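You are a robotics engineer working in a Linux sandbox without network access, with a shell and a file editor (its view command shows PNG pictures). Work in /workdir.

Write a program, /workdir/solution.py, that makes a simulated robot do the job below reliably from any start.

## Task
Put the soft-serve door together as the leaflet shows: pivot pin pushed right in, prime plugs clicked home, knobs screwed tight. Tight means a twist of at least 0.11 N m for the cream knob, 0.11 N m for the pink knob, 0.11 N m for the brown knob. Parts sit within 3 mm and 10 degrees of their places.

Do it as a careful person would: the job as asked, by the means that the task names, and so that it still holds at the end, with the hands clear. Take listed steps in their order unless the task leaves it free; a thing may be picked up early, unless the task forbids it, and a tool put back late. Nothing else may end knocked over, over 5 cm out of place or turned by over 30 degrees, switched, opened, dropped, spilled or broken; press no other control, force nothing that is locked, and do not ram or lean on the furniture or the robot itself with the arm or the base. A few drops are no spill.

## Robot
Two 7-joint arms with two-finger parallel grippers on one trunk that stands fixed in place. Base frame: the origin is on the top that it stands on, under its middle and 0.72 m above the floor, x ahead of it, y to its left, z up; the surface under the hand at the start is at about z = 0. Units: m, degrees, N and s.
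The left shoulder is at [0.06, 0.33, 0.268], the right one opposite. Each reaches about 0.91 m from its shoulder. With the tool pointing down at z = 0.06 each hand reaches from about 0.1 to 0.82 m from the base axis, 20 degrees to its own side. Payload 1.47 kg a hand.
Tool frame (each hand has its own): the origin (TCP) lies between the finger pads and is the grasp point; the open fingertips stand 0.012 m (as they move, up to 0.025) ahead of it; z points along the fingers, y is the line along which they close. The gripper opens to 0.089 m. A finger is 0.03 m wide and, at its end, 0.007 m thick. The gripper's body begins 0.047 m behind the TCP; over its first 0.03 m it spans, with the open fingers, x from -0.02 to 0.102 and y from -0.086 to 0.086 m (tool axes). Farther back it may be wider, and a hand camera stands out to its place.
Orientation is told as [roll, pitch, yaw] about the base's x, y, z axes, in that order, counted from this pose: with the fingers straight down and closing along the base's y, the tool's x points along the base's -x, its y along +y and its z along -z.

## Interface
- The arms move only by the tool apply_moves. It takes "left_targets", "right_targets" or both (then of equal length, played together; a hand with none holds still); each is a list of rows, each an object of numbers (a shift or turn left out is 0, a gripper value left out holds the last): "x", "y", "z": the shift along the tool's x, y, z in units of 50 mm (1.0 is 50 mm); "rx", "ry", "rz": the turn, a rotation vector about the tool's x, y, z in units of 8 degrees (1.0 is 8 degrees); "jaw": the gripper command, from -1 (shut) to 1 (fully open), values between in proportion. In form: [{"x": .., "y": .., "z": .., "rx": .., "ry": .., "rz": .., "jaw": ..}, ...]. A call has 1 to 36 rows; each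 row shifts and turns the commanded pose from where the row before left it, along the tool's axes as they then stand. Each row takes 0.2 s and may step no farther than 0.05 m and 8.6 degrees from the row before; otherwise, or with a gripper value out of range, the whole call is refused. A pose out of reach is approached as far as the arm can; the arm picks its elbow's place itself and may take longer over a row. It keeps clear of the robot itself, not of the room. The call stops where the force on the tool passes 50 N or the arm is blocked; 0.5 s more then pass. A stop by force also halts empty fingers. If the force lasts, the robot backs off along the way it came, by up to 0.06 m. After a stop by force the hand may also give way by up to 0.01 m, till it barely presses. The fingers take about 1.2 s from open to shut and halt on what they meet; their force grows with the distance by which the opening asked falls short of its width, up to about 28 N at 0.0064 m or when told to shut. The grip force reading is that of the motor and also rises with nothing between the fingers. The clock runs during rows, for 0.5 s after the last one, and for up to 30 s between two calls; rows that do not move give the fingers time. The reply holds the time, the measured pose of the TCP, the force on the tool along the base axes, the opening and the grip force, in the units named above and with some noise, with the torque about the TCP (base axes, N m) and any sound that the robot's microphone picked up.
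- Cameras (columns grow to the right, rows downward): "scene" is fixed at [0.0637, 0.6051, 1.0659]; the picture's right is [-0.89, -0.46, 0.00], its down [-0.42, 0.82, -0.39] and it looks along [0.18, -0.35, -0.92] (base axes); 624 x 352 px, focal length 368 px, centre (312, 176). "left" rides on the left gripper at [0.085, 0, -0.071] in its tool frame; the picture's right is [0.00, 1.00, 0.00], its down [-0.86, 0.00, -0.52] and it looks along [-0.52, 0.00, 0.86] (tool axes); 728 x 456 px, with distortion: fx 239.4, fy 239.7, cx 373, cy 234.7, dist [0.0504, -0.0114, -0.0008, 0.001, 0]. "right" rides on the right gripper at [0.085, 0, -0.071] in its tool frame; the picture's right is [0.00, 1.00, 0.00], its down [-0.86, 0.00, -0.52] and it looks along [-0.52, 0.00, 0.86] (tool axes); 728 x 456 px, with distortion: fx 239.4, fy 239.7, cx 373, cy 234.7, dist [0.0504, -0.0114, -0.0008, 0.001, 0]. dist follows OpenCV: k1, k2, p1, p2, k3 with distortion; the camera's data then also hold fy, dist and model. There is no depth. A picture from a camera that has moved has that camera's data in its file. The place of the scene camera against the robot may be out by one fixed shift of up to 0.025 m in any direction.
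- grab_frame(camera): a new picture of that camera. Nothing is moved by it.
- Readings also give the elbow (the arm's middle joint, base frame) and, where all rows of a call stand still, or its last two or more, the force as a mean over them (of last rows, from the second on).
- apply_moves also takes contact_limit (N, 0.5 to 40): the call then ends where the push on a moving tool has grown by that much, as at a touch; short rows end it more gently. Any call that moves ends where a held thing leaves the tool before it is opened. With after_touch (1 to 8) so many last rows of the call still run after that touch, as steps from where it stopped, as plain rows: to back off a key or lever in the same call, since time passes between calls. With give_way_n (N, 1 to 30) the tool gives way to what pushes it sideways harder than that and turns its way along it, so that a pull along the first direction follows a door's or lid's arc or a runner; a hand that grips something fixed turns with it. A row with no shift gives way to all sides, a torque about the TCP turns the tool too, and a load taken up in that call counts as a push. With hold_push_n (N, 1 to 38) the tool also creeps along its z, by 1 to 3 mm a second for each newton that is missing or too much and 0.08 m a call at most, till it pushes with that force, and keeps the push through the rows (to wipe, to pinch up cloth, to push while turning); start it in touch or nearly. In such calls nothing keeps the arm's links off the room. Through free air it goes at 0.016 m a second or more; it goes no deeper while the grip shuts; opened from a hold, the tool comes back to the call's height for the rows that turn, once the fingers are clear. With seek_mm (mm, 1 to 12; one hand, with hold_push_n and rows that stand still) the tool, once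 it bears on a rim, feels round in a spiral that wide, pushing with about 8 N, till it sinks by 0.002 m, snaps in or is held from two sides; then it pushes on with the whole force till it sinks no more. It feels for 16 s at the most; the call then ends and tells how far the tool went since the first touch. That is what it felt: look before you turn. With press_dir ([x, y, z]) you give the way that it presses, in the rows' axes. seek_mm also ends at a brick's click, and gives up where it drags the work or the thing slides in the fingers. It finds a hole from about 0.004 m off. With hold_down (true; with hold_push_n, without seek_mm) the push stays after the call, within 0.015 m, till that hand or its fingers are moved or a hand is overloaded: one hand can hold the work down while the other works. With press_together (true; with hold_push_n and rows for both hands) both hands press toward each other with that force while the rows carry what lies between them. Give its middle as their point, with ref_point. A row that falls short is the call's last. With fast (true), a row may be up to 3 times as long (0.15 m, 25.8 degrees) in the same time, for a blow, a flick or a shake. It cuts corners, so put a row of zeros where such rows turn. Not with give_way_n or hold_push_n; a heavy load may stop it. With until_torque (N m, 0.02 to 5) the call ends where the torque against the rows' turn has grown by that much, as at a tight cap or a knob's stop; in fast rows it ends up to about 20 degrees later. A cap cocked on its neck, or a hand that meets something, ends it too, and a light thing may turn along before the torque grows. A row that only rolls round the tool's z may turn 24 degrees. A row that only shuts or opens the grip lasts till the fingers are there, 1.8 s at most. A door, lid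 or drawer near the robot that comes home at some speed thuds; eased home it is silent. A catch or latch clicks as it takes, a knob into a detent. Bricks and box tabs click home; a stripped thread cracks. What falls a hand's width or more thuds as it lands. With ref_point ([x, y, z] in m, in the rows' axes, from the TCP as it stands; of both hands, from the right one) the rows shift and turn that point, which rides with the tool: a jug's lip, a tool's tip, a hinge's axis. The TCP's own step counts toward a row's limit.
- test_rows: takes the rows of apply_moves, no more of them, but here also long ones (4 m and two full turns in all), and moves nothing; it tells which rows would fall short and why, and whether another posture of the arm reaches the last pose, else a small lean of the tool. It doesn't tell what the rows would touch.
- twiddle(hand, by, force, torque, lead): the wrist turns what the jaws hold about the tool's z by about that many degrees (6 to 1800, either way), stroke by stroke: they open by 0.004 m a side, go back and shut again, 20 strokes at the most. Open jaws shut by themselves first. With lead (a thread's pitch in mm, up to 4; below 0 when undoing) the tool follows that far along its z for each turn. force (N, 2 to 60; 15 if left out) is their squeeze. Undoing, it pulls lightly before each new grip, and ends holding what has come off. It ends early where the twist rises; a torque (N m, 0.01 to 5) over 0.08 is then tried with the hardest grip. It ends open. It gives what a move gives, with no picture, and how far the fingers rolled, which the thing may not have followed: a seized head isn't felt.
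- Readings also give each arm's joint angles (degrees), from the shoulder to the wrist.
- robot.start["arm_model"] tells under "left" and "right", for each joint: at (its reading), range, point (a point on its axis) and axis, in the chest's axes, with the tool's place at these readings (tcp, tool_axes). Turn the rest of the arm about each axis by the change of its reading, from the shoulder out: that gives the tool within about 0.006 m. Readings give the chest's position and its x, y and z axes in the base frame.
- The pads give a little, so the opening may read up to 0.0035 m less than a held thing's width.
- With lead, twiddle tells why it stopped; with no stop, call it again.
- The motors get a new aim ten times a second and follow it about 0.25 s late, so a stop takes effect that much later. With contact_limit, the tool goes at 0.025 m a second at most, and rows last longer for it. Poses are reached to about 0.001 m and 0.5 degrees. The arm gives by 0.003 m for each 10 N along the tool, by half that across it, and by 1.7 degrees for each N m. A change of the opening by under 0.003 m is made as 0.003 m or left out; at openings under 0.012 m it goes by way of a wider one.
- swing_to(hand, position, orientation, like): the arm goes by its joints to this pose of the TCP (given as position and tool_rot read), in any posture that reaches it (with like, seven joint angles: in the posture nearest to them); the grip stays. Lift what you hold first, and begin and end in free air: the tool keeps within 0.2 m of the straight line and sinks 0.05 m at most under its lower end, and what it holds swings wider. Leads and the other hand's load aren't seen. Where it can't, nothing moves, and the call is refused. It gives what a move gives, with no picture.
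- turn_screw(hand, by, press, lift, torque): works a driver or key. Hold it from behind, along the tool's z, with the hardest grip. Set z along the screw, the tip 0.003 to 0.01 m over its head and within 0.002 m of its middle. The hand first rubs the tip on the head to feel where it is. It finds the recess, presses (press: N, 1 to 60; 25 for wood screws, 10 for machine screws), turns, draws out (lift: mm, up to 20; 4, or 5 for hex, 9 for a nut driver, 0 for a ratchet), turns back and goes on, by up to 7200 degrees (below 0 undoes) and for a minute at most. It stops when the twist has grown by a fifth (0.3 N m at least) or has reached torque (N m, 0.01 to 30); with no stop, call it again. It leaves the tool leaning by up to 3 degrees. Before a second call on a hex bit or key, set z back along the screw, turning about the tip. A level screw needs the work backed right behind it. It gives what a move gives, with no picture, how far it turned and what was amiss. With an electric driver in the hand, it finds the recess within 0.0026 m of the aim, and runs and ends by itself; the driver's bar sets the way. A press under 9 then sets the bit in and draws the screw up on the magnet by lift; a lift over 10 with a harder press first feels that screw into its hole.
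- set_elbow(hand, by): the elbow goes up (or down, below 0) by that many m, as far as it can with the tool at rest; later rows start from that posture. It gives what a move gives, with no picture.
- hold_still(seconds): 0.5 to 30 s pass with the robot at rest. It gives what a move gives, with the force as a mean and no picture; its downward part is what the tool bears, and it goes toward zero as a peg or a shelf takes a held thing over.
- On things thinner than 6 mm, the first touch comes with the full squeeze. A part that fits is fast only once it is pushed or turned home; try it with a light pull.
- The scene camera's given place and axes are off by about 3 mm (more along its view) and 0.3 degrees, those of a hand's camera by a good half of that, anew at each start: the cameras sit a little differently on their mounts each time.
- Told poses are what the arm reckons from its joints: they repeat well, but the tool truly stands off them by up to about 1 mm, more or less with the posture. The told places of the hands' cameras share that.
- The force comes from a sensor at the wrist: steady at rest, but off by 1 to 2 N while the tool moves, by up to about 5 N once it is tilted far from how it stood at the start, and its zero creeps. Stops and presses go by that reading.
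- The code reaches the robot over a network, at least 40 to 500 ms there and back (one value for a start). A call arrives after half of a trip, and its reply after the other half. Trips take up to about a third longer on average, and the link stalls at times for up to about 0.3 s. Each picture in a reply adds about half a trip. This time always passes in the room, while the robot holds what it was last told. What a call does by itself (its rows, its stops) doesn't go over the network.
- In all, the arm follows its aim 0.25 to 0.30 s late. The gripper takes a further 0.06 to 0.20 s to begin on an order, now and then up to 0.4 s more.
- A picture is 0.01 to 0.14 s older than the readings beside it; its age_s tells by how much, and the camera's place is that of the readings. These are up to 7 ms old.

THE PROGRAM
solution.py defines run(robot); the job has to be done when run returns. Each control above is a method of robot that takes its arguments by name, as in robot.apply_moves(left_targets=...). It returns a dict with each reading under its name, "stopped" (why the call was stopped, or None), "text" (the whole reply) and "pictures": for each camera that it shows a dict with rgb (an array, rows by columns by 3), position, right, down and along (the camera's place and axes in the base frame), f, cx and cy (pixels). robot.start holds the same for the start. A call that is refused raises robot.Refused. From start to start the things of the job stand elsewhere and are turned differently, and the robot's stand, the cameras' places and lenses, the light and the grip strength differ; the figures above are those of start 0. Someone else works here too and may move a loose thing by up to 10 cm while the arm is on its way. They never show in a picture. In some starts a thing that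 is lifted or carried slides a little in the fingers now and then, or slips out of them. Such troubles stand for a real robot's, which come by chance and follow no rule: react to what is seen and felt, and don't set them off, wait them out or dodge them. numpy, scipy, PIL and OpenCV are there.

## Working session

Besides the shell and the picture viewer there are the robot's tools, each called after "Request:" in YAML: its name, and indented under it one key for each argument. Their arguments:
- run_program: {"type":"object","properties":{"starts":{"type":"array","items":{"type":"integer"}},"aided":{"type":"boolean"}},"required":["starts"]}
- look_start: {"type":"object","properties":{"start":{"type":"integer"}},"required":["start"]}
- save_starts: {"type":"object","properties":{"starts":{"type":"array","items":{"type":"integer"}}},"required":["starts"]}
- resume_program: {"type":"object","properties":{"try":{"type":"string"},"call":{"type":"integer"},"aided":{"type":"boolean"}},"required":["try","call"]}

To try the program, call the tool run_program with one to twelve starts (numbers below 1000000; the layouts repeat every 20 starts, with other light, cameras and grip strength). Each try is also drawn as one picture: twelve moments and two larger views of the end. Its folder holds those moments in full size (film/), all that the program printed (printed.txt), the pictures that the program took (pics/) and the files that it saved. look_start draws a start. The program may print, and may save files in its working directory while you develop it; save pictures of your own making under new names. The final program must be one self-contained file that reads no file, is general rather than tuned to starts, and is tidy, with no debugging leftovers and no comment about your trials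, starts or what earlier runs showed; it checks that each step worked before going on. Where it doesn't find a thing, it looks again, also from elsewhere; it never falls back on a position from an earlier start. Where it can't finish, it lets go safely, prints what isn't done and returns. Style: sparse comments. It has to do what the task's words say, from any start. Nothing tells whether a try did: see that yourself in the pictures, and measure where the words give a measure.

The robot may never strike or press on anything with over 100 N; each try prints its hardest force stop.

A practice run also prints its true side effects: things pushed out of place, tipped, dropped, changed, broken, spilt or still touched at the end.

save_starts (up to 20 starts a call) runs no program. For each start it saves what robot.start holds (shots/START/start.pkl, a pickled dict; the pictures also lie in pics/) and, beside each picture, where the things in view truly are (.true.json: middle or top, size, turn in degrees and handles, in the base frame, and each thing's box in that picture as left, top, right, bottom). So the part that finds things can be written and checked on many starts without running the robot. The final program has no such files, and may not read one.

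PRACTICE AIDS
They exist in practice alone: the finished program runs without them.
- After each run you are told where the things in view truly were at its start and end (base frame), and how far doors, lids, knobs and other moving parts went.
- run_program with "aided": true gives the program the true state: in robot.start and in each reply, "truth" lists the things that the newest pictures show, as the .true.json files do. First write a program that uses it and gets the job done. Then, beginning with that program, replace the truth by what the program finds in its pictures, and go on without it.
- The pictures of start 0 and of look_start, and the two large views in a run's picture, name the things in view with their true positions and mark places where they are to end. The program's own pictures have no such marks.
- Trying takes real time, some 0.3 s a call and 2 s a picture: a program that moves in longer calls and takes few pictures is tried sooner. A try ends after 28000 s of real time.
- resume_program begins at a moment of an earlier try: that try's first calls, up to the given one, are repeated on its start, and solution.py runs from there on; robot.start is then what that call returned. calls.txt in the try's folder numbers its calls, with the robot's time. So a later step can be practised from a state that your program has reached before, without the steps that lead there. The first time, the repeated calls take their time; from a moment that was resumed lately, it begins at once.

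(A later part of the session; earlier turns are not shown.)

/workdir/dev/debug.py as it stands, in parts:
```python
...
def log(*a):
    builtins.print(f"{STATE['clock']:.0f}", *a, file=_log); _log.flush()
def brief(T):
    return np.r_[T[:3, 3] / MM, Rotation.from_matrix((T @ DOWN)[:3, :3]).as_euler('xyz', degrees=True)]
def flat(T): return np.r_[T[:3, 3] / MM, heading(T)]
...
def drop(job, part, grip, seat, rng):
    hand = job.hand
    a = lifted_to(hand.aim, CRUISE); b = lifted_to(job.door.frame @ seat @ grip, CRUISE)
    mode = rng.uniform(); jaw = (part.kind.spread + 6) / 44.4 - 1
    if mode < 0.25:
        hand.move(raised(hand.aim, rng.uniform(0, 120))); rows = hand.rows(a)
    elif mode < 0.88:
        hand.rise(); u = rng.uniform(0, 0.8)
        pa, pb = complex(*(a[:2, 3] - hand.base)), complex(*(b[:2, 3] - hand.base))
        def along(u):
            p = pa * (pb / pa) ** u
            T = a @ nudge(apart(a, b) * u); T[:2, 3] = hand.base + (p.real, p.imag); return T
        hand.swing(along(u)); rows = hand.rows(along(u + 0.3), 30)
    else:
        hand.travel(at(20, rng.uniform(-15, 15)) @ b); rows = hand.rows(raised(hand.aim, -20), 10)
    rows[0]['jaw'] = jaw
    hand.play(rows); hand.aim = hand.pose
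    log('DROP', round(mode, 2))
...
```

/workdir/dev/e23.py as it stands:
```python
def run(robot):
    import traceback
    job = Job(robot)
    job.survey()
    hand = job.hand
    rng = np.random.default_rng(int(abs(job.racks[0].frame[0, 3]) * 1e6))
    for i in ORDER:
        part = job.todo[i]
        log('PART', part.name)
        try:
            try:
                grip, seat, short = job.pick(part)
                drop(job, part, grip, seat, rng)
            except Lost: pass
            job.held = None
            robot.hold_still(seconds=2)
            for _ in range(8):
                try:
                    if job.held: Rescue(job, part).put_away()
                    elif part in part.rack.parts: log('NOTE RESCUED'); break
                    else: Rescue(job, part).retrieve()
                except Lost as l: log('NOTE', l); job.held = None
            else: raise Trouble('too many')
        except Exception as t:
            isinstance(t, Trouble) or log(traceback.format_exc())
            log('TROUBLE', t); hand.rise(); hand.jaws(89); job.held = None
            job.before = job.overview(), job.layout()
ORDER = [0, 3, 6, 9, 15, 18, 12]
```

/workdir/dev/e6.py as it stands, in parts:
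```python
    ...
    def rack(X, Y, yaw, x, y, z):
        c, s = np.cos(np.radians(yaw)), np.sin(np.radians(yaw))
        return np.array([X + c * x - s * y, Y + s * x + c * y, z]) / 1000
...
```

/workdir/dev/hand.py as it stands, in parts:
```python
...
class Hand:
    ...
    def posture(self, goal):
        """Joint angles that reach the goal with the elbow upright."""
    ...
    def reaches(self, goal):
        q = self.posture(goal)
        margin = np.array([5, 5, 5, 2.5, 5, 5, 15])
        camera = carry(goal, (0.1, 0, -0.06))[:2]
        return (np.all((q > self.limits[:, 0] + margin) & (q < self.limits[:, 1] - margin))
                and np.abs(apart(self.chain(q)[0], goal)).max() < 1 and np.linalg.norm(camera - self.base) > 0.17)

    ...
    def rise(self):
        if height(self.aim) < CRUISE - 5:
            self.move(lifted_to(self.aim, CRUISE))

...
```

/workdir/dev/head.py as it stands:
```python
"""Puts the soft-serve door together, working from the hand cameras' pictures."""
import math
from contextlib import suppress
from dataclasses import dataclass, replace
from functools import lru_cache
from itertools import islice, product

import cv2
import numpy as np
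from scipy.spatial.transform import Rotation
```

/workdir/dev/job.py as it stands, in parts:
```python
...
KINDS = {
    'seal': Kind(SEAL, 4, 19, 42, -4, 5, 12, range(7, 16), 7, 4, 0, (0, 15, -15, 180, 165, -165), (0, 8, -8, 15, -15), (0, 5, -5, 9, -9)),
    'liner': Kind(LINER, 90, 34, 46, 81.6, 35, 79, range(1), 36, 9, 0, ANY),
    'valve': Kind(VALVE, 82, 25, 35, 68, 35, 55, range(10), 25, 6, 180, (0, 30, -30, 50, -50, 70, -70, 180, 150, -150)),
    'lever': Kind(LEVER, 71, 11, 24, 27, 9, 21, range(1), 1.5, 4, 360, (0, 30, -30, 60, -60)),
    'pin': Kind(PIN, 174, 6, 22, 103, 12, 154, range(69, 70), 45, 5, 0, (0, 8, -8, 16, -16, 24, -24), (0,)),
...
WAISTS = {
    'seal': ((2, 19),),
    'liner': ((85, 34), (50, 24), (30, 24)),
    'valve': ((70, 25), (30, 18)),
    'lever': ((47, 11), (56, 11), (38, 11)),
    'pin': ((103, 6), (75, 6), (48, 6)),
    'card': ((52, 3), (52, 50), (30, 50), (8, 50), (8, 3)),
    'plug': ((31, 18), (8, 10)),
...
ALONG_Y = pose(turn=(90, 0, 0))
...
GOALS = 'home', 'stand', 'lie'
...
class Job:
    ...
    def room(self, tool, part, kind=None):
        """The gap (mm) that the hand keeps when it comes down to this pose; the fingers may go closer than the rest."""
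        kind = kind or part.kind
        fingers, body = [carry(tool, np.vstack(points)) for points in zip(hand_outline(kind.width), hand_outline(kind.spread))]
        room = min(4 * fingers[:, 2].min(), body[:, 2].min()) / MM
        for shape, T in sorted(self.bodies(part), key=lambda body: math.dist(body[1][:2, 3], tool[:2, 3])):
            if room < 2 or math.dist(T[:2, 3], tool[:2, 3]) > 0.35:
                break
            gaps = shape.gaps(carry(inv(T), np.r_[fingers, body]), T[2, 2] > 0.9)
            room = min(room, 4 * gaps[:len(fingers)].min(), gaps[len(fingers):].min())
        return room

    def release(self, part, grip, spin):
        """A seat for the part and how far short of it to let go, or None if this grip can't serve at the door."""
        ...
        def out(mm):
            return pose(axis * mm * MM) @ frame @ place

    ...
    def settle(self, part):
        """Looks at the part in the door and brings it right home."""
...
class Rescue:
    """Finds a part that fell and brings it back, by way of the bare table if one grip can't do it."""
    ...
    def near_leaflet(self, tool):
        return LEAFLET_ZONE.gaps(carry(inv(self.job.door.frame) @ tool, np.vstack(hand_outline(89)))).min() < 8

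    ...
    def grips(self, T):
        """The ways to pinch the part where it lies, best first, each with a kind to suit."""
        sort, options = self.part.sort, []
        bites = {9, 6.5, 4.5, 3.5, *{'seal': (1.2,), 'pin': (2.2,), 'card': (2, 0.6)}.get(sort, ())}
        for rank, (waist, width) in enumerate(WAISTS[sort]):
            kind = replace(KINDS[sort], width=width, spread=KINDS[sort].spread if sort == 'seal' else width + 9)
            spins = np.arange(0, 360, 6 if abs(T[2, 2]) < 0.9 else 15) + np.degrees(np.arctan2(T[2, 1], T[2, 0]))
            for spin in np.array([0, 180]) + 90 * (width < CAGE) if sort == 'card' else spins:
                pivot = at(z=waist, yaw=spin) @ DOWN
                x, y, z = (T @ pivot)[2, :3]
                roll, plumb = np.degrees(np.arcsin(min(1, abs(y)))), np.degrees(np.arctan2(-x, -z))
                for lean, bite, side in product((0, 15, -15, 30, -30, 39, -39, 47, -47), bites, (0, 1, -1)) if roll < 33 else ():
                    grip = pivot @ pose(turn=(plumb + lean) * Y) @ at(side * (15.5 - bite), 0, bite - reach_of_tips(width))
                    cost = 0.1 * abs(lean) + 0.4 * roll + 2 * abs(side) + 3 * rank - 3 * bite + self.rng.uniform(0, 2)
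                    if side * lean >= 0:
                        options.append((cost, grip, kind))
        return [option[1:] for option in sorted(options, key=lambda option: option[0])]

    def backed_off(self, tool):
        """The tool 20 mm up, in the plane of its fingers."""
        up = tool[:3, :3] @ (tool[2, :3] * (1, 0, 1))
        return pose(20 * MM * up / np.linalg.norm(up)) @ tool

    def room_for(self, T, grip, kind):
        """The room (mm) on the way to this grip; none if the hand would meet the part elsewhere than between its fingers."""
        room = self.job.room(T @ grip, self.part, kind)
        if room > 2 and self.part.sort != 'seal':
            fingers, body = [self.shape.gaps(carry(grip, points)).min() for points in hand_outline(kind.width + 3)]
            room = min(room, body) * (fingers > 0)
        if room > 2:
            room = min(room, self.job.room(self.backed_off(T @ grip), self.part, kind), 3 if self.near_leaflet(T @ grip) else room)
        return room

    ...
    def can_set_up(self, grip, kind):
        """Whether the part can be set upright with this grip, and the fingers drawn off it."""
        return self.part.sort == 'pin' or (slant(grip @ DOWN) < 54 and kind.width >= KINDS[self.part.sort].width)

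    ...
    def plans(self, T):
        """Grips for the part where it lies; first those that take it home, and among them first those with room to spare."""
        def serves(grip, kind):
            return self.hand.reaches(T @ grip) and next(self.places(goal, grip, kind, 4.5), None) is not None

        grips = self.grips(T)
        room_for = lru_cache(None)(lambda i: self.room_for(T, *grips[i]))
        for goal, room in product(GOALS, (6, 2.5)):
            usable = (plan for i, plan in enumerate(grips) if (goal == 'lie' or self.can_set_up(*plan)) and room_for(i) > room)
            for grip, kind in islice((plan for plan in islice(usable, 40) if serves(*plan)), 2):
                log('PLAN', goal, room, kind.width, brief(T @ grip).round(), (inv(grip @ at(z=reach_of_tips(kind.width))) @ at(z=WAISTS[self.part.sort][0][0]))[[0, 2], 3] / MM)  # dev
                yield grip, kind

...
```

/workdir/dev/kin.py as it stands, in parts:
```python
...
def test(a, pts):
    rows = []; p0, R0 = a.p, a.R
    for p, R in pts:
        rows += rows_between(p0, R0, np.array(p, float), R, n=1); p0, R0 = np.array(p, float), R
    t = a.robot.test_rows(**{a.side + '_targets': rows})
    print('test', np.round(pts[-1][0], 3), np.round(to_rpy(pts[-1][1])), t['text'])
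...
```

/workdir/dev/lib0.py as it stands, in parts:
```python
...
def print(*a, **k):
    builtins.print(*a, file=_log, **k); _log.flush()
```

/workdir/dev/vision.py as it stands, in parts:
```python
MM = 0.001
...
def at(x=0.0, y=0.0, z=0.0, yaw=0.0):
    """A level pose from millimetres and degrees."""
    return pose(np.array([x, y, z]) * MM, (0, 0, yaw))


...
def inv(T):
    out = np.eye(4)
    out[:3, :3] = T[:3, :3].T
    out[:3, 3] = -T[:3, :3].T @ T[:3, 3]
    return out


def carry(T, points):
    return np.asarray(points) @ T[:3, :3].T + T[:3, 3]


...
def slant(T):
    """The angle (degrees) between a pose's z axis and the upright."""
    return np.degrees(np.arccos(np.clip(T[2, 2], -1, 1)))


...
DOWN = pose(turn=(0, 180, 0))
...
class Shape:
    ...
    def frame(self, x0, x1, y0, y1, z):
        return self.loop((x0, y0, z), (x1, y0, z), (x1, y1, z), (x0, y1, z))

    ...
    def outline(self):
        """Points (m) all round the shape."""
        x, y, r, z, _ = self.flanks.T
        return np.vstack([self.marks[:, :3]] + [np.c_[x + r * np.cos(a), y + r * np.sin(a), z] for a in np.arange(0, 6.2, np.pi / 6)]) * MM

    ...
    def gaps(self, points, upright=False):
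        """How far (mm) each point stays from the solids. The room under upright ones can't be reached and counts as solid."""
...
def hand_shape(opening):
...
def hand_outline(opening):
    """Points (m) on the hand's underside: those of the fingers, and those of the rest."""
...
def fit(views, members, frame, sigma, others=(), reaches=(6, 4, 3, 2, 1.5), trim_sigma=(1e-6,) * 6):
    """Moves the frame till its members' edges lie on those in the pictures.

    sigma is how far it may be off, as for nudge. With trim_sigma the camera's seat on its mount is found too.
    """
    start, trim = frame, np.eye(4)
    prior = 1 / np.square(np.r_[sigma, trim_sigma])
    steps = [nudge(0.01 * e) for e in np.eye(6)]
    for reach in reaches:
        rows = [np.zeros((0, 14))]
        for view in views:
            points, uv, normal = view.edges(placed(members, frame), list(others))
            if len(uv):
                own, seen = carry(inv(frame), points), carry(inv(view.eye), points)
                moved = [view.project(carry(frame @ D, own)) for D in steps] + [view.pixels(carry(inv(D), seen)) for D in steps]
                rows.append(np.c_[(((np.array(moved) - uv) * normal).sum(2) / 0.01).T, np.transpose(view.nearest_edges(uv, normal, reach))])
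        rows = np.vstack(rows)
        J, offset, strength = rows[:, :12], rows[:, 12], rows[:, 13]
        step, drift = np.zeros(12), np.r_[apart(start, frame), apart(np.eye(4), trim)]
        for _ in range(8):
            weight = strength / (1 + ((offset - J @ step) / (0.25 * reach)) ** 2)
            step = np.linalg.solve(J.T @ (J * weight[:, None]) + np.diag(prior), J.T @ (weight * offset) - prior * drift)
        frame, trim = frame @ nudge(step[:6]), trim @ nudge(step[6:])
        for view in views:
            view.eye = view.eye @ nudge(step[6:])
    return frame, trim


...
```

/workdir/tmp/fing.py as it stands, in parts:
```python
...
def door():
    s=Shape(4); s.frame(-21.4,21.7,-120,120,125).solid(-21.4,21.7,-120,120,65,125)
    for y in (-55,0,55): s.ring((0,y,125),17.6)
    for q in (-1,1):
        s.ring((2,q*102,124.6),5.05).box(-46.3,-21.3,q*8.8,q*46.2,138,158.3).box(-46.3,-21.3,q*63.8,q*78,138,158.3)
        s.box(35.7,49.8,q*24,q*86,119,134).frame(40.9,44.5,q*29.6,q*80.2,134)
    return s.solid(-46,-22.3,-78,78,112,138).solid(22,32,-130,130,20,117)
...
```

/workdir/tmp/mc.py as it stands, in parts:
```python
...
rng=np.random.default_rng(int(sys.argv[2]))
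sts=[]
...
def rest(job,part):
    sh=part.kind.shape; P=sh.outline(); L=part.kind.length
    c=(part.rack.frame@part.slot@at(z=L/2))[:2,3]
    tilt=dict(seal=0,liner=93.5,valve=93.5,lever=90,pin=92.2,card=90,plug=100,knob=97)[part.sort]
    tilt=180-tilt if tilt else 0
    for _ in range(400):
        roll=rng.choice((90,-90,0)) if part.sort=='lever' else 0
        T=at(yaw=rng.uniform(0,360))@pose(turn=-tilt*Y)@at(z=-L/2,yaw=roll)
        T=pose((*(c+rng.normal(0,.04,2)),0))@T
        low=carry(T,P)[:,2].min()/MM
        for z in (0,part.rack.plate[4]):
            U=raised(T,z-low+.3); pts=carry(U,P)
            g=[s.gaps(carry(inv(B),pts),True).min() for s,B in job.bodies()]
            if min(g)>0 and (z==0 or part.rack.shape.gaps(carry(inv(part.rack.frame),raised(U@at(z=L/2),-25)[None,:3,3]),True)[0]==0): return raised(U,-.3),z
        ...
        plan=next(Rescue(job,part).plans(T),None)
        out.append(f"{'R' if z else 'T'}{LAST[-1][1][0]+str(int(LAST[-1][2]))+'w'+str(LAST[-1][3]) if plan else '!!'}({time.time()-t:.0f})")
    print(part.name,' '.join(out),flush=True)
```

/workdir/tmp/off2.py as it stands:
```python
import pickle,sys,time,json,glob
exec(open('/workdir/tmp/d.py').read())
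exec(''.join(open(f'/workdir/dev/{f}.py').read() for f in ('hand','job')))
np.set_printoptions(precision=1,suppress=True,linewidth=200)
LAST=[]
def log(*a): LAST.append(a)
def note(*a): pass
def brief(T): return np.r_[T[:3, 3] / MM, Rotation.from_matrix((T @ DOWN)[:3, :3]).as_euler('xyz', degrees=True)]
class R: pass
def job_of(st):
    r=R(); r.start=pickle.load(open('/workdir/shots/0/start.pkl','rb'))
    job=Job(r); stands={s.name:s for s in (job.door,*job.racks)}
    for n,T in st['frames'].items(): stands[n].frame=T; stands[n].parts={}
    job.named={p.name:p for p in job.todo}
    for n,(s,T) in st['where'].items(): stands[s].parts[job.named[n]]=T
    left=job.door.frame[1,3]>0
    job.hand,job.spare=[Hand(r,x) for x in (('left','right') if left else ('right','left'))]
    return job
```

```bash
cd /workdir && python3 - <<'E'
p='/workdir/dev/job.py'; s=open(p).read()
def rep(a,b):
    global s
    assert s.count(a)==1,a
    s=s.replace(a,b)
rep("'card': ((52, 3), (52, 50), (30, 50), (8, 50), (8, 3)),","'card': ((52, 3), (52, 50), (30, 50), (8, 50), (8, 3), (0, 60), (18, 60), (-18, 60)),")
rep("""                pivot = at(z=waist, yaw=spin) @ DOWN
""","""                pivot = (at(z=30) @ ALONG_Y if width == self.length else np.eye(4)) @ at(z=waist, yaw=spin) @ DOWN
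""")
rep("(slant(grip @ DOWN) < 54 and kind.width >= KINDS[self.part.sort].width)","(slant(grip @ DOWN) < 54 and KINDS[self.part.sort].width <= kind.width < 60)")
open(p,'w').write(s)
p='/workdir/tmp/mc.py'; s=open(p).read()
rep("low=carry(T,P)[:,2].min()/MM","low=carry(T,P)[:,2].min()/MM-2*(part.sort=='seal')")
rep("""        out.append(""","""        if not plan:
            res=Rescue(job,part); U=inv(part.rack.frame)@T
            print('   ',part.name,carry(U,[(0,0,0),(0,0,part.kind.length*MM)]).ravel()*1000,U[:3,0],flat(part.rack.frame),round(max(res.room_for(T,*g) for g in res.grips(T)),1))
        out.append(""")
open(p,'w').write(s)
E
export OMP_NUM_THREADS=1 OPENBLAS_NUM_THREADS=1; (timeout 400 python3 tmp/mc.py '[9,10]' 1 40 > tmp/mc1.txt 2>&1 & timeout 400 python3 tmp/mc.py '[13,14,0,1]' 1 30 > tmp/mc2.txt 2>&1; wait); cat tmp/mc1.txt tmp/mc2.txt | sed -E 's/\([0-9]+\)//g'
```

```text
    left lever [ -8.6  56.3  24.7 -33.3 122.9  24.7] [-0. -0.  1.] [ 267.2 -494.1   -0.7   -1.5] 2.0
    left lever [ -32.5   91.1   24.7 -102.9   81.7   24.7] [-0. -0.  1.] [ 267.2 -494.1   -0.7   -1.5] 32.4
    left lever [-26.3  62.7  23.3  38.6  91.5  23.3] [-0.4  0.9  0. ] [ 267.3 -494.2   -0.3   -1.6] 2.0
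    left lever [-35.2 -16.7  25.3 -33.7  54.3  25.3] [ 0. -0.  1.] [176.9 -64.2  -1.3 -25.9] 2.0
    left lever [-60.8 100.4  24.3  -0.8  62.5  24.3] [ 0. -0.  1.] [ 267.3 -494.2   -0.3   -1.6] 2.0
    left lever [ 48.3 162.4   8.7  56.5  91.9   8.7] [-1.  -0.1 -0. ] [ 267.2 -494.1   -0.7   -1.5] 1.8
    left lever [ 17.9  62.2  23.7 -32.6 112.1  23.7] [-0.7 -0.7 -0. ] [ 267.2 -494.1   -0.7   -1.5] 2.0
left lever Rs2w11 Th6w11 Tl6w11 Rs2w11 R!! Rs2w11 Rs2w11 Rl6w11 Rh6w11 Rl2w11 Rl2w11 Rl6w11 Rh2w11 Rs6w11 R!! R!! R!! Rl6w11 Rh6w11 Rl6w11 Rs2w11 Rs2w11 Rh2w11 Rl6w11 Rs2w11 R!! Rh6w11 Rl6w11 Tl6w11 Rs2w11 Rl6w11 Rs2w11 Rl6w11 Tl6w11 T!! Rl6w11 Rh2w11 Rl6w11 Rl6w11 R!!
    middle lever [ 13.8  40.7  24.3  27.4 110.4  24.3] [ 0. -0.  1.] [ 267.3 -494.2   -0.3   -1.6] 2.0
    middle lever [ 34.5 -96.1  23.7 -27.5 -61.5  23.7] [-0.5 -0.9 -0. ] [ 267.2 -494.1   -0.7   -1.5] 1.7
    middle lever [ 49.1  42.   23.3  45.2 -28.9  23.3] [-1.   0.1  0. ] [ 267.3 -494.2   -0.3   -1.6] 2.0
middle lever R!! Rs2w11 Rs2w11 Rl2w11 R!! Rl6w11 Rh6w11 Rh2w11 Rl6w11 Rl6w11 Rl6w11 Rh2w11 Rl6w11 Rs2w11 Rl6w11 R!! Rh2w11 Rl6w11 Rl6w11 Rl6w11 Rl6w11 Rl6w11 Rh6w11 Rh2w11 Rl6w11 Rl6w11 Rh2w11 Rl6w11 Rl6w11 Rs2w11 Rl6w11 Rl6w11 Rl6w11 Tl6w11 Rl6w11 Rl6w11 Rh2w11 Rl6w11 Rl6w11 Th6w11
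    vanilla card [-129.3   68.7    2.2 -183.8   93.9    2.2] [-0. -0.  1.] [ 267.2 -494.1   -0.7   -1.5] 3.6
vanilla card Rl2w50 Th2w50 Tl2w50 Rl2w50 Tl2w50 Th2w50 Tl2w60 Th2w50 Tl2w50 Rh2w50 Th2w50 Th2w50 Tl2w50 Tl2w50 Rl6w50 Rl2w50 Th2w50 Tl2w50 Th2w50 T!! Tl2w50 Tl2w50 Th2w50 Rl2w50 Th2w50 Tl2w60 Rl6w50 Th2w50 Th2w50 Tl2w60
    chocolate card [ -89.1   90.5    2.2 -142.5   63.2    2.2] [-0. -0.  1.] [ 267.2 -494.1   -0.7   -1.5] 3.6
    chocolate card [-123.2  132.6    1.8 -175.9  103.9    1.8] [ 0. -0.  1.] [ 267.3 -494.2   -0.3   -1.6] 3.6
    chocolate card [-101.1   53.3    2.2 -133.8  103.6    2.2] [-0. -0.  1.] [ 267.2 -494.1   -0.7   -1.5] 3.6
chocolate card Rl2w50 Tl2w50 Rl6w50 Rl2w50 Rl6w60 Tl2w50 Rl6w50 Th2w50 Rl6w50 T!! Rl2w50 Th2w50 Tl2w50 Rl2w50 Tl2w50 T!! Tl2w60 Rl6w50 Th2w50 T!! Rl2w50 Th2w50 Th2w50 Th2w50 Tl2w50 Rl2w60 Th2w50 Rl6w50 Rl2w50 Tl2w60
    left seal [-48.   35.5   0.2 -48.   35.5   4.2] [ 0.6  0.8 -0. ] [330.7  54.4  -0.2   6.5] 2.0
left seal Th2w19 Th2w19 Rh2w19 Th2w19 Th2w19 Th2w19 Th2w19 Th2w19 Th2w19 Rh2w19 Th2w19 Rh2w19 Th2w19 Th2w19 Rh2w19 Th2w19 Th2w19 Th2w19 Th2w19 Th2w19 Rh6w19 Th2w19 Th2w19 Th2w19 Th2w19 T!! Th2w19 Rh2w19 Th2w19 Rh2w19
    middle seal [-71.3 -59.6   1.  -71.3 -59.6   5. ] [-0.4  0.9 -0. ] [379.8 466.9  -1.   -4.6] 3.2
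middle seal Rh2w19 Rh2w19 Rh2w19 Ts2w19 Rh2w19 Th2w19 Th2w19 Th2w19 Th2w19 Th2w19 Th2w19 Rh2w19 Th2w19 Rh2w19 Rh2w19 Rh2w19 Th2w19 Ts2w19 T!! Rh2w19 Th2w19 Rh2w19 Th2w19 Th2w19 Th2w19 Rh2w19 Rh2w19 Th2w19 Th2w19 Th2w19
```

```bash
cd /workdir && cat > tmp/mc2.py <<'E'
exec(open('/workdir/tmp/mc.py').read().split('for idx in')[0])
job=job_of(dict(frames=sts[0],where={})); idx=9
for i,p in enumerate(job.todo):
    if i<idx: job.door.parts[p]=p.seat
    if i>idx: p.rack.parts[p]=p.slot
part=job.todo[idx]; res=Rescue(job,part)
def mk(a,b,x):
    a,b,x=map(np.array,(a,b,x)); z=(b-a)/np.linalg.norm(b-a); x=x-z*(x@z); x=x/np.linalg.norm(x); U=np.eye(4); U[:3,:3]=np.c_[x,np.cross(z,x),z]; U[:3,3]=a*MM; return part.rack.frame@U
for T in (mk((-8.6,56.3,24.7),(-33.3,122.9,24.7),(0,0,1.)),mk((-32.5,91.1,24.7),(-102.9,81.7,24.7),(0,0,1.))):
    G=res.grips(T); R=np.array([res.room_for(T,*g) for g in G]); print(len(G),(R>2.5).sum(),np.round(R.max(),1))
    for i in np.argsort(-R)[:300:40]:
        g=T@G[i][0]; print(brief(g),round(R[i],1),round(job.room(g,part,G[i][1]),1),job.hand.reaches(g),job.hand.posture(g).round())
print(job.hand.limits.T, job.hand.base)
E
python3 tmp/mc2.py 0 0
```

```text
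5016 0 2.0
[ 255.  -394.9   39.8  -30.9   13.   -78.9] 2.0 2.0 True [ -15.    0.    0.  153.   -4.   59. -117.]
[ 247.2 -375.3   41.9  -33.1  -41.9  -47.7] 1.8 1.8 False [ 31.  -3.   0. 168. -49.  61. -46.]
[ 251.8 -408.    39.9    8.8  -46.7  102.4] 1.6 1.6 True [-41.  10.   0. 147.  19.  69.  18.]
[ 240.2 -404.4   43.    24.     0.   -71.2] 1.4 1.4 False [ -35.  -59.    0.  196.   36.   34. -173.]
[ 238.4 -403.2   41.   -40.2  -39.3  137. ] 1.2 1.2 True [-57.   8.   0. 155.  33.  68. -27.]
[ 247.5 -391.3   37.9   13.8  -29.3  101.9] 0.9 0.9 True [-29.  -3.   0. 158.  14.  56.  34.]
[ 249.  -393.1   41.7  -13.8   29.3  -78.1] 0.8 0.8 True [ -30.   -4.    0.  158.   14.   57. -146.]
[ 240.1 -386.1   47.4    6.9   29.8  -67.8] 0.6 0.6 False [ -38.  -14.    0.  167.   26.   53. -169.]
5016 412 32.3
[ 165.9 -408.3   38.9    8.8   46.7 -167.6] 32.3 32.3 False [-135.  -79.    0.  203.   31.   94. -152.]
[ 171.4 -413.1   42.5   13.8  -29.3   -0.8] 23.4 23.4 False [-86. -63.   0. 195.  33.  65.  73.]
[ 176.2 -397.3   44.1  -36.6  -33.    28.1] 19.7 19.7 False [-20. -51.   0. 228.   6. -45. 137.]
[ 168.8 -414.6   40.2   22.7  -36.8   -8. ] 17.1 17.1 False [-95. -32.   0. 186.  42.  59.  53.]
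[ 169.9 -411.6   45.7    6.    -0.     6. ] 14.8 14.8 False [-42. -63.   0. 191.   5.  57. 129.]
[ 170.7 -409.3   44.8    0.     0.     6. ] 13.0 13.0 False [-36. -84.   0. 197.  -0.  68. 138.]
[ 177.7 -410.2   39.7    6.2  -14.9    4.4] 10.9 10.9 False [ -63. -110.    0.  203.   16.   88.  111.]
[ 170.9 -403.8   41.2   20.6   28.4 -163.9] 7.9 7.9 False [  10. -106.    0.  202.  159.  -56. -174.]
[[-175. -116. -175.   -3. -175.  -95. -175.]
 [ 175.  118.  175.  181.  175.  178.  175.]] [ 0.1 -0.3]
```

```bash
cd /workdir && python3 - <<'E'
p='/workdir/dev/job.py'; s=open(p).read()
def rep(a,b):
    global s
    assert s.count(a)==1,a
    s=s.replace(a,b)
rep("'lever': ((47, 11), (56, 11), (38, 11)),","'lever': ((47, 11), (56, 11), (38, 11), (5, 17)),")
rep("""bites = {9, 6.5, 4.5, 3.5, *{'seal': (1.2,), 'pin': (2.2,), 'card': (2, 0.6)}.get(sort, ())}""","""bites = (9, 6.5, 4.5, 3.3, 2.2) + {'seal': (1.2,), 'card': (0.6,)}.get(sort, ())""")
rep("if room < 2 or math","if room < 1 or math")
a=s.index("        if room > 2 and self.part.sort != 'seal':"); b=s.index("        return room\n\n    def bare_spots")
s=s[:a]+"""        if room > 1 and self.part.sort != 'seal':
            pinched = hand_shape(kind.width + 3).gaps(carry(inv(grip), self.shape.outline())).min() == 0
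            room = 0 if pinched else min(room, self.shape.gaps(carry(grip, hand_outline(kind.spread)[1])).min())
        if room > 1:
            room = min(room, self.job.room(self.backed_off(T @ grip), self.part, kind), 3 if self.near_leaflet(T @ grip) else room)
"""+s[b:]
rep("product(GOALS, (6, 2.5)):","[*product(GOALS, (6, 2.5)), ('lie', 1)]:")
rep("return self.part.sort == 'pin' or (slant(grip @ DOWN) < 54 and KINDS[self.part.sort].width <= kind.width < 60)",
    "return self.part.sort == 'pin' or (slant(grip @ DOWN) < 54 and kind.width in (KINDS[self.part.sort].width, 50))")
rep("islice(usable, 40)","islice(usable, 40 if goal != 'lie' else 400)")
open(p,'w').write(s)
E
export OMP_NUM_THREADS=1 OPENBLAS_NUM_THREADS=1; (timeout 400 python3 tmp/mc.py '[9,10]' 1 40 > tmp/mc1.txt 2>&1 & timeout 400 python3 tmp/mc.py '[13,14,12,17]' 1 20 > tmp/mc2.txt 2>&1; wait); cat tmp/mc1.txt tmp/mc2.txt | sed -E 's/\([0-9]\)//g; s/w[0-9]+//g'
```

```text
    left lever [-26.3  62.7  23.3  38.6  91.5  23.3] [-0.4  0.9  0. ] [ 267.3 -494.2   -0.3   -1.6] 1.0
    left lever [-35.2 -16.7  25.3 -33.7  54.3  25.3] [ 0. -0.  1.] [176.9 -64.2  -1.3 -25.9] 1.0
    left lever [-60.8 100.4  24.3  -0.8  62.5  24.3] [ 0. -0.  1.] [ 267.3 -494.2   -0.3   -1.6] 1.7
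left lever Rs2 Th6 Tl6 Rs2 Rl6 Rs2 Rs6 Rl6 Rh6 Rl2 Rl6 Rh2 Rh2 Rs6 Rs6 R!!(16) R!! Rl6 Rh6 Rl6 Rs2 Rs2 Rh6 Rl6 Rs6 R!!(10) Rh6 Rl6 Tl6 Rs2 Rl6 Rs2 Rl6 Tl6 Tl2 Rl6 Rh6 Rl6 Rh6 Rl6
middle lever Rl6 Rh2 Rs2 Rl6 Rl6 Rl6 Rh6 Rh6 Rl6 Rl6 Rl6 Rh2 Rs2 Rs6 Rl6 Rl2 Rh6 Rl6 Rl6 Rl6 Rl6 Rl6 Rh2 Rh2 Rl6 Rl6 Rh6 Rl6 Rs2 Rs2 Rl6 Rl6 Rl6 Tl6 Rs2 Rl6 Rh2 Rl6 Rs2 Th6
vanilla card Rl2 Th2 Tl2 Rl2 Tl2 Th2 Tl2 Th2 Tl2 Rh2 Th2 Th2 Tl2 Tl2 Rl6 Rl2 Th2 Tl2 Th2 Tl2
    chocolate card [ -89.1   90.5    2.2 -142.5   63.2    2.2] [-0. -0.  1.] [ 267.2 -494.1   -0.7   -1.5] 3.6
chocolate card Tl2 Tl2 Th2 Rl2 Rl6 Tl2 Rh2 Th2 Rl2 Tl2 Rl2 Tl2 Rl6 Rl2 Rl6 Tl2 Rl6 Th2 Rl6 T!!
    pivot pin [ 157.1   40.     3.   138.  -132.8    9.7] [0. 0. 1.] [ 267.3 -494.2   -0.3   -1.6] 0.9
pivot pin Rh2(19) Rh6 Th2 Rh6 Rh2 Rh2 Th2 Rh2(12) Rh2 Rh2(13) Rh2 Rh6 Rh2 Rh6 Rh2 T!! Rh6 Th2 Rh6 Rh2
cream knob Rh6 Rh6 Rh6 Rh2 Rh2 Rh6 Rl6 Rh6 Rh6 Rh6 Rh2 Rh6 Rl2 Rh6 Rh2 Rl2 Rh6 Rh2 Rh6 Rl2
```

```bash
cd /workdir && python3 - <<'E'
p='/workdir/dev/job.py'; s=open(p).read()
def rep(a,b):
    global s
    assert s.count(a)==1,a
    s=s.replace(a,b)
rep("'pin': ((103, 6), (75, 6), (48, 6)),","'pin': ((103, 6), (75, 6), (48, 6), (166, 17)),")
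rep("return self.part.sort == 'pin' or (slant(grip @ DOWN) < 54 and kind.width in (KINDS[self.part.sort].width, 50))",
    "return (self.part.sort == 'pin' or slant(grip @ DOWN) < 54) and kind.width in (KINDS[self.part.sort].width, 50)")
open(p,'w').write(s)
p='/workdir/dev/debug.py'; s=open(p).read()
rep("if mode < 0.25:","if mode < 0.7:")
rep("rng.uniform(0, 120)","rng.uniform(10, 220)")
rep("elif mode < 0.88:\n        hand.rise(); u = rng.uniform(0, 0.8)","elif mode < 1:\n        hand.rise(); u = rng.uniform(0, 0.4)")
open(p,'w').write(s)
p='/workdir/dev/e23.py'; s=open(p).read()
rep("range(8)","range(10)")
rep("elif part in part.rack.parts: log","elif part in part.rack.parts or part in job.door.parts: log")
rep("ORDER = [0, 3, 6, 9, 15, 18, 12]","ORDER = [13, 14, 9, 12, 17, 1]")
rep("log('NOTE RESCUED'); break","log('NOTE RESCUED'); part in job.door.parts and job.settle(part); break")
open(p,'w').write(s)
E
./mk.sh head.py debug.py vision.py models.py search.py hand.py job.py e23.py
```

```text
(no output)
```

Request:
run_program:
  starts: [41,42,45,49]
  aided: true

```text
start 41: the program ran to its end; ended at 1688 s after 1238 calls; force stops 0; side effects: none; picture: runs/048_start41/film.png
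truly, at the start (base frame, m): spout seal middle [0.327, 0.556, 0.021], turned -109.0 degrees; spout liner middle [0.108, 0.602, 0.052], turned -76.0 degrees; draw valve middle [0.055, 0.589, 0.048], turned -76.0 degrees; draw lever middle [0.201, 0.009, 0.042], turned -77.0 degrees; spout seal middle [0.309, 0.504, 0.021], turned -109.0 degrees; spout liner middle [0.121, 0.549, 0.052], turned -76.0 degrees; draw valve middle [0.067, 0.536, 0.048], turned -76.0 degrees; draw lever middle [0.213, -0.044, 0.042], turned -77.0 degrees; spout seal middle [0.291, 0.452, 0.021], turned -109.0 degrees; spout liner middle [0.134, 0.495, 0.052], turned -76.0 degrees; draw valve middle [0.08, 0.482, 0.048], turned -76.0 degrees; draw lever middle [0.225, -0.098, 0.042], turned -77.0 degrees; pivot pin middle [0.321, -0.023, 0.032], turned 26.0 degrees; vanilla card middle [0.153, -0.099, 0.045], turned -77.0 degrees; chocolate card middle [0.136, -0.021, 0.045], turned -77.0 degrees; cream knob middle [0.266, -0.032, 0.039], turned -77.0 degrees
truly, at the end (base frame, m): spout seal middle [0.329, 0.555, 0.021], turned -110.0 degrees; spout liner middle [0.108, 0.602, 0.052], turned -76.0 degrees; draw valve middle [0.055, 0.589, 0.048], turned -76.0 degrees; draw lever middle [0.202, 0.01, 0.042], turned -79.0 degrees; spout seal middle [0.235, 0.25, 0.124], turned 75.0 degrees; spout liner middle [0.121, 0.549, 0.052], turned -76.0 degrees; draw valve middle [0.067, 0.536, 0.048], turned -76.0 degrees; draw lever middle [0.213, -0.044, 0.042], turned -77.0 degrees; spout seal middle [0.291, 0.452, 0.021], turned -110.0 degrees; spout liner middle [0.134, 0.495, 0.052], turned -76.0 degrees; draw valve middle [0.08, 0.482, 0.048], turned -76.0 degrees; draw lever middle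 [0.225, -0.098, 0.042], turned -77.0 degrees; pivot pin middle [0.321, -0.025, 0.032], turned 49.0 degrees; vanilla card middle [0.433, 0.653, 0.002], turned -59.0 degrees; chocolate card middle [0.136, -0.02, 0.045], turned -77.0 degrees; cream knob middle [0.433, 0.653, 0.015], turned 96.0 degrees

start 42: the program ran to its end; ended at 1696 s after 1086 calls; force stops 8, the hardest at 56 N; side effects: none; picture: runs/048_start42/film.png
truly, at the start (base frame, m): spout seal middle [0.232, 0.609, 0.021], turned -89.0 degrees; spout liner middle [0.119, 0.59, 0.052], turned -83.0 degrees; draw valve middle [0.065, 0.584, 0.048], turned -83.0 degrees; draw lever middle [0.213, -0.021, 0.042], turned -115.0 degrees; spout seal middle [0.233, 0.554, 0.021], turned -89.0 degrees; spout liner middle [0.126, 0.536, 0.052], turned -83.0 degrees; draw valve middle [0.071, 0.529, 0.048], turned -83.0 degrees; draw lever middle [0.19, -0.071, 0.042], turned -115.0 degrees; spout seal middle [0.233, 0.499, 0.021], turned -89.0 degrees; spout liner middle [0.133, 0.481, 0.052], turned -83.0 degrees; draw valve middle [0.078, 0.475, 0.048], turned -83.0 degrees; draw lever middle [0.166, -0.121, 0.042], turned -115.0 degrees; pivot pin middle [0.287, -0.121, 0.032], turned -12.0 degrees; vanilla card middle [0.109, -0.077, 0.045], turned -115.0 degrees; cream knob middle [0.239, -0.095, 0.039], turned -115.0 degrees; pink knob middle [0.215, -0.144, 0.039], turned -115.0 degrees
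truly, at the end (base frame, m): spout seal middle [0.237, 0.608, 0.021], turned -88.0 degrees; spout liner middle [0.119, 0.59, 0.052], turned -83.0 degrees; draw valve middle [0.065, 0.584, 0.048], turned -83.0 degrees; draw lever middle [0.21, -0.022, 0.042], turned -116.0 degrees; spout seal middle [0.235, 0.251, 0.124], turned 17.0 degrees; spout liner middle [0.126, 0.536, 0.052], turned -83.0 degrees; draw valve middle [0.071, 0.529, 0.048], turned -83.0 degrees; draw lever middle [0.187, -0.072, 0.042], turned -116.0 degrees; spout seal middle [0.239, 0.497, 0.021], turned -87.0 degrees; spout liner middle [0.133, 0.481, 0.052], turned -83.0 degrees; draw valve middle [0.078, 0.475, 0.048], turned -83.0 degrees; draw lever middle [0.163, -0.122, 0.042], turned -116.0 degrees; pivot pin middle [0.285, -0.122, 0.032], turned 154.0 degrees; vanilla card middle [0.107, -0.077, 0.045], turned -116.0 degrees; chocolate card middle [0.397, 0.649, 0.001], turned 150.0 degrees; cream knob middle [0.236, -0.095, 0.039], turned 105.0 degrees

start 45: the program ran to its end; ended at 919 s after 533 calls; force stops 0; side effects: none; picture: runs/048_start45/film.png
truly, at the start (base frame, m): spout seal middle [0.384, 0.039, 0.021], turned -109.0 degrees; spout liner middle [0.215, 0.117, 0.052], turned -88.0 degrees; draw valve middle [0.16, 0.115, 0.048], turned -88.0 degrees; draw lever middle [0.192, -0.467, 0.042], turned -98.0 degrees; spout seal middle [0.366, -0.013, 0.021], turned -109.0 degrees; spout liner middle [0.217, 0.062, 0.052], turned -88.0 degrees; draw valve middle [0.162, 0.06, 0.048], turned -88.0 degrees; draw lever middle [0.184, -0.522, 0.042], turned -98.0 degrees; spout seal middle [0.348, -0.064, 0.021], turned -109.0 degrees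; spout liner middle [0.219, 0.007, 0.052], turned -88.0 degrees; draw valve middle [0.164, 0.005, 0.048], turned -88.0 degrees; draw lever middle [0.176, -0.576, 0.042], turned -98.0 degrees; pivot pin middle [0.292, -0.541, 0.032], turned 5.0 degrees; vanilla card middle [0.108, -0.551, 0.045], turned -98.0 degrees; chocolate card middle [0.12, -0.472, 0.045], turned -98.0 degrees; cream knob middle [0.238, -0.53, 0.039], turned -98.0 degrees
truly, at the end (base frame, m): spout seal middle [0.386, 0.04, 0.021], turned -109.0 degrees; spout liner middle [0.215, 0.117, 0.052], turned -88.0 degrees; draw valve middle [0.16, 0.115, 0.048], turned -88.0 degrees; draw lever middle [0.191, -0.467, 0.042], turned -98.0 degrees; spout seal middle [0.235, -0.251, 0.124], turned 74.0 degrees; spout liner middle [0.217, 0.062, 0.052], turned -88.0 degrees; draw valve middle [0.162, 0.06, 0.048], turned -88.0 degrees; draw lever middle [0.184, -0.522, 0.042], turned -98.0 degrees; spout seal middle [0.347, -0.067, 0.021], turned -109.0 degrees; spout liner middle [0.219, 0.007, 0.052], turned -88.0 degrees; draw valve middle [0.164, 0.005, 0.048], turned -88.0 degrees; draw lever middle [0.176, -0.576, 0.042], turned -99.0 degrees; pivot pin middle [0.292, -0.541, 0.032], turned 9.0 degrees; vanilla card middle [0.108, -0.552, 0.045], turned -99.0 degrees; chocolate card middle [0.12, -0.471, 0.045], turned -98.0 degrees; cream knob middle [0.237, -0.53, 0.039], turned 164.0 degrees

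start 49: the program ran to its end; ended at 1563 s after 881 calls; force stops 0; side effects: none; picture: runs/048_start49/film.png
truly, at the start (base frame, m): spout seal middle [0.369, 0.079, 0.021], turned -85.0 degrees; spout liner middle [0.224, 0.051, 0.052], turned -104.0 degrees; draw valve middle [0.17, 0.065, 0.048], turned -104.0 degrees; draw lever middle [0.181, -0.512, 0.042], turned -88.0 degrees; spout seal middle [0.373, 0.024, 0.021], turned -85.0 degrees; spout liner middle [0.21, -0.002, 0.052], turned -104.0 degrees; draw valve middle [0.157, 0.011, 0.048], turned -104.0 degrees; draw lever middle [0.183, -0.567, 0.042], turned -88.0 degrees; spout seal middle [0.378, -0.031, 0.021], turned -85.0 degrees; spout liner middle [0.197, -0.056, 0.052], turned -104.0 degrees; draw valve middle [0.143, -0.042, 0.048], turned -104.0 degrees; draw lever middle [0.186, -0.622, 0.042], turned -88.0 degrees; pivot pin middle [0.293, -0.565, 0.032], turned 16.0 degrees; vanilla card middle [0.115, -0.61, 0.045], turned -88.0 degrees; chocolate card middle [0.111, -0.53, 0.045], turned -88.0 degrees; cream knob middle [0.238, -0.565, 0.039], turned -88.0 degrees
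truly, at the end (base frame, m): spout seal middle [0.379, 0.081, 0.021], turned -82.0 degrees; spout liner middle [0.224, 0.051, 0.052], turned -104.0 degrees; draw valve middle [0.17, 0.065, 0.048], turned -104.0 degrees; draw lever middle [0.181, -0.509, 0.042], turned -89.0 degrees; spout seal middle [0.236, -0.25, 0.124], turned 13.0 degrees; spout liner middle [0.21, -0.002, 0.052], turned -104.0 degrees; draw valve middle [0.157, 0.011, 0.048], turned -104.0 degrees; draw lever middle [0.182, -0.564, 0.042], turned -89.0 degrees; spout seal middle [0.394, -0.028, 0.021], turned -82.0 degrees; spout liner middle [0.197, -0.056, 0.052], turned -104.0 degrees; draw valve middle [0.143, -0.042, 0.048], turned -104.0 degrees; draw lever middle [0.184, -0.619, 0.042], turned -89.0 degrees; pivot pin middle [0.292, -0.564, 0.032], turned 13.0 degrees; vanilla card middle [0.113, -0.605, 0.045], turned -88.0 degrees; chocolate card middle [0.347, -0.496, 0.002], turned 38.0 degrees; cream knob middle [0.271, -0.59, 0.027], turned 125.0 degrees
```

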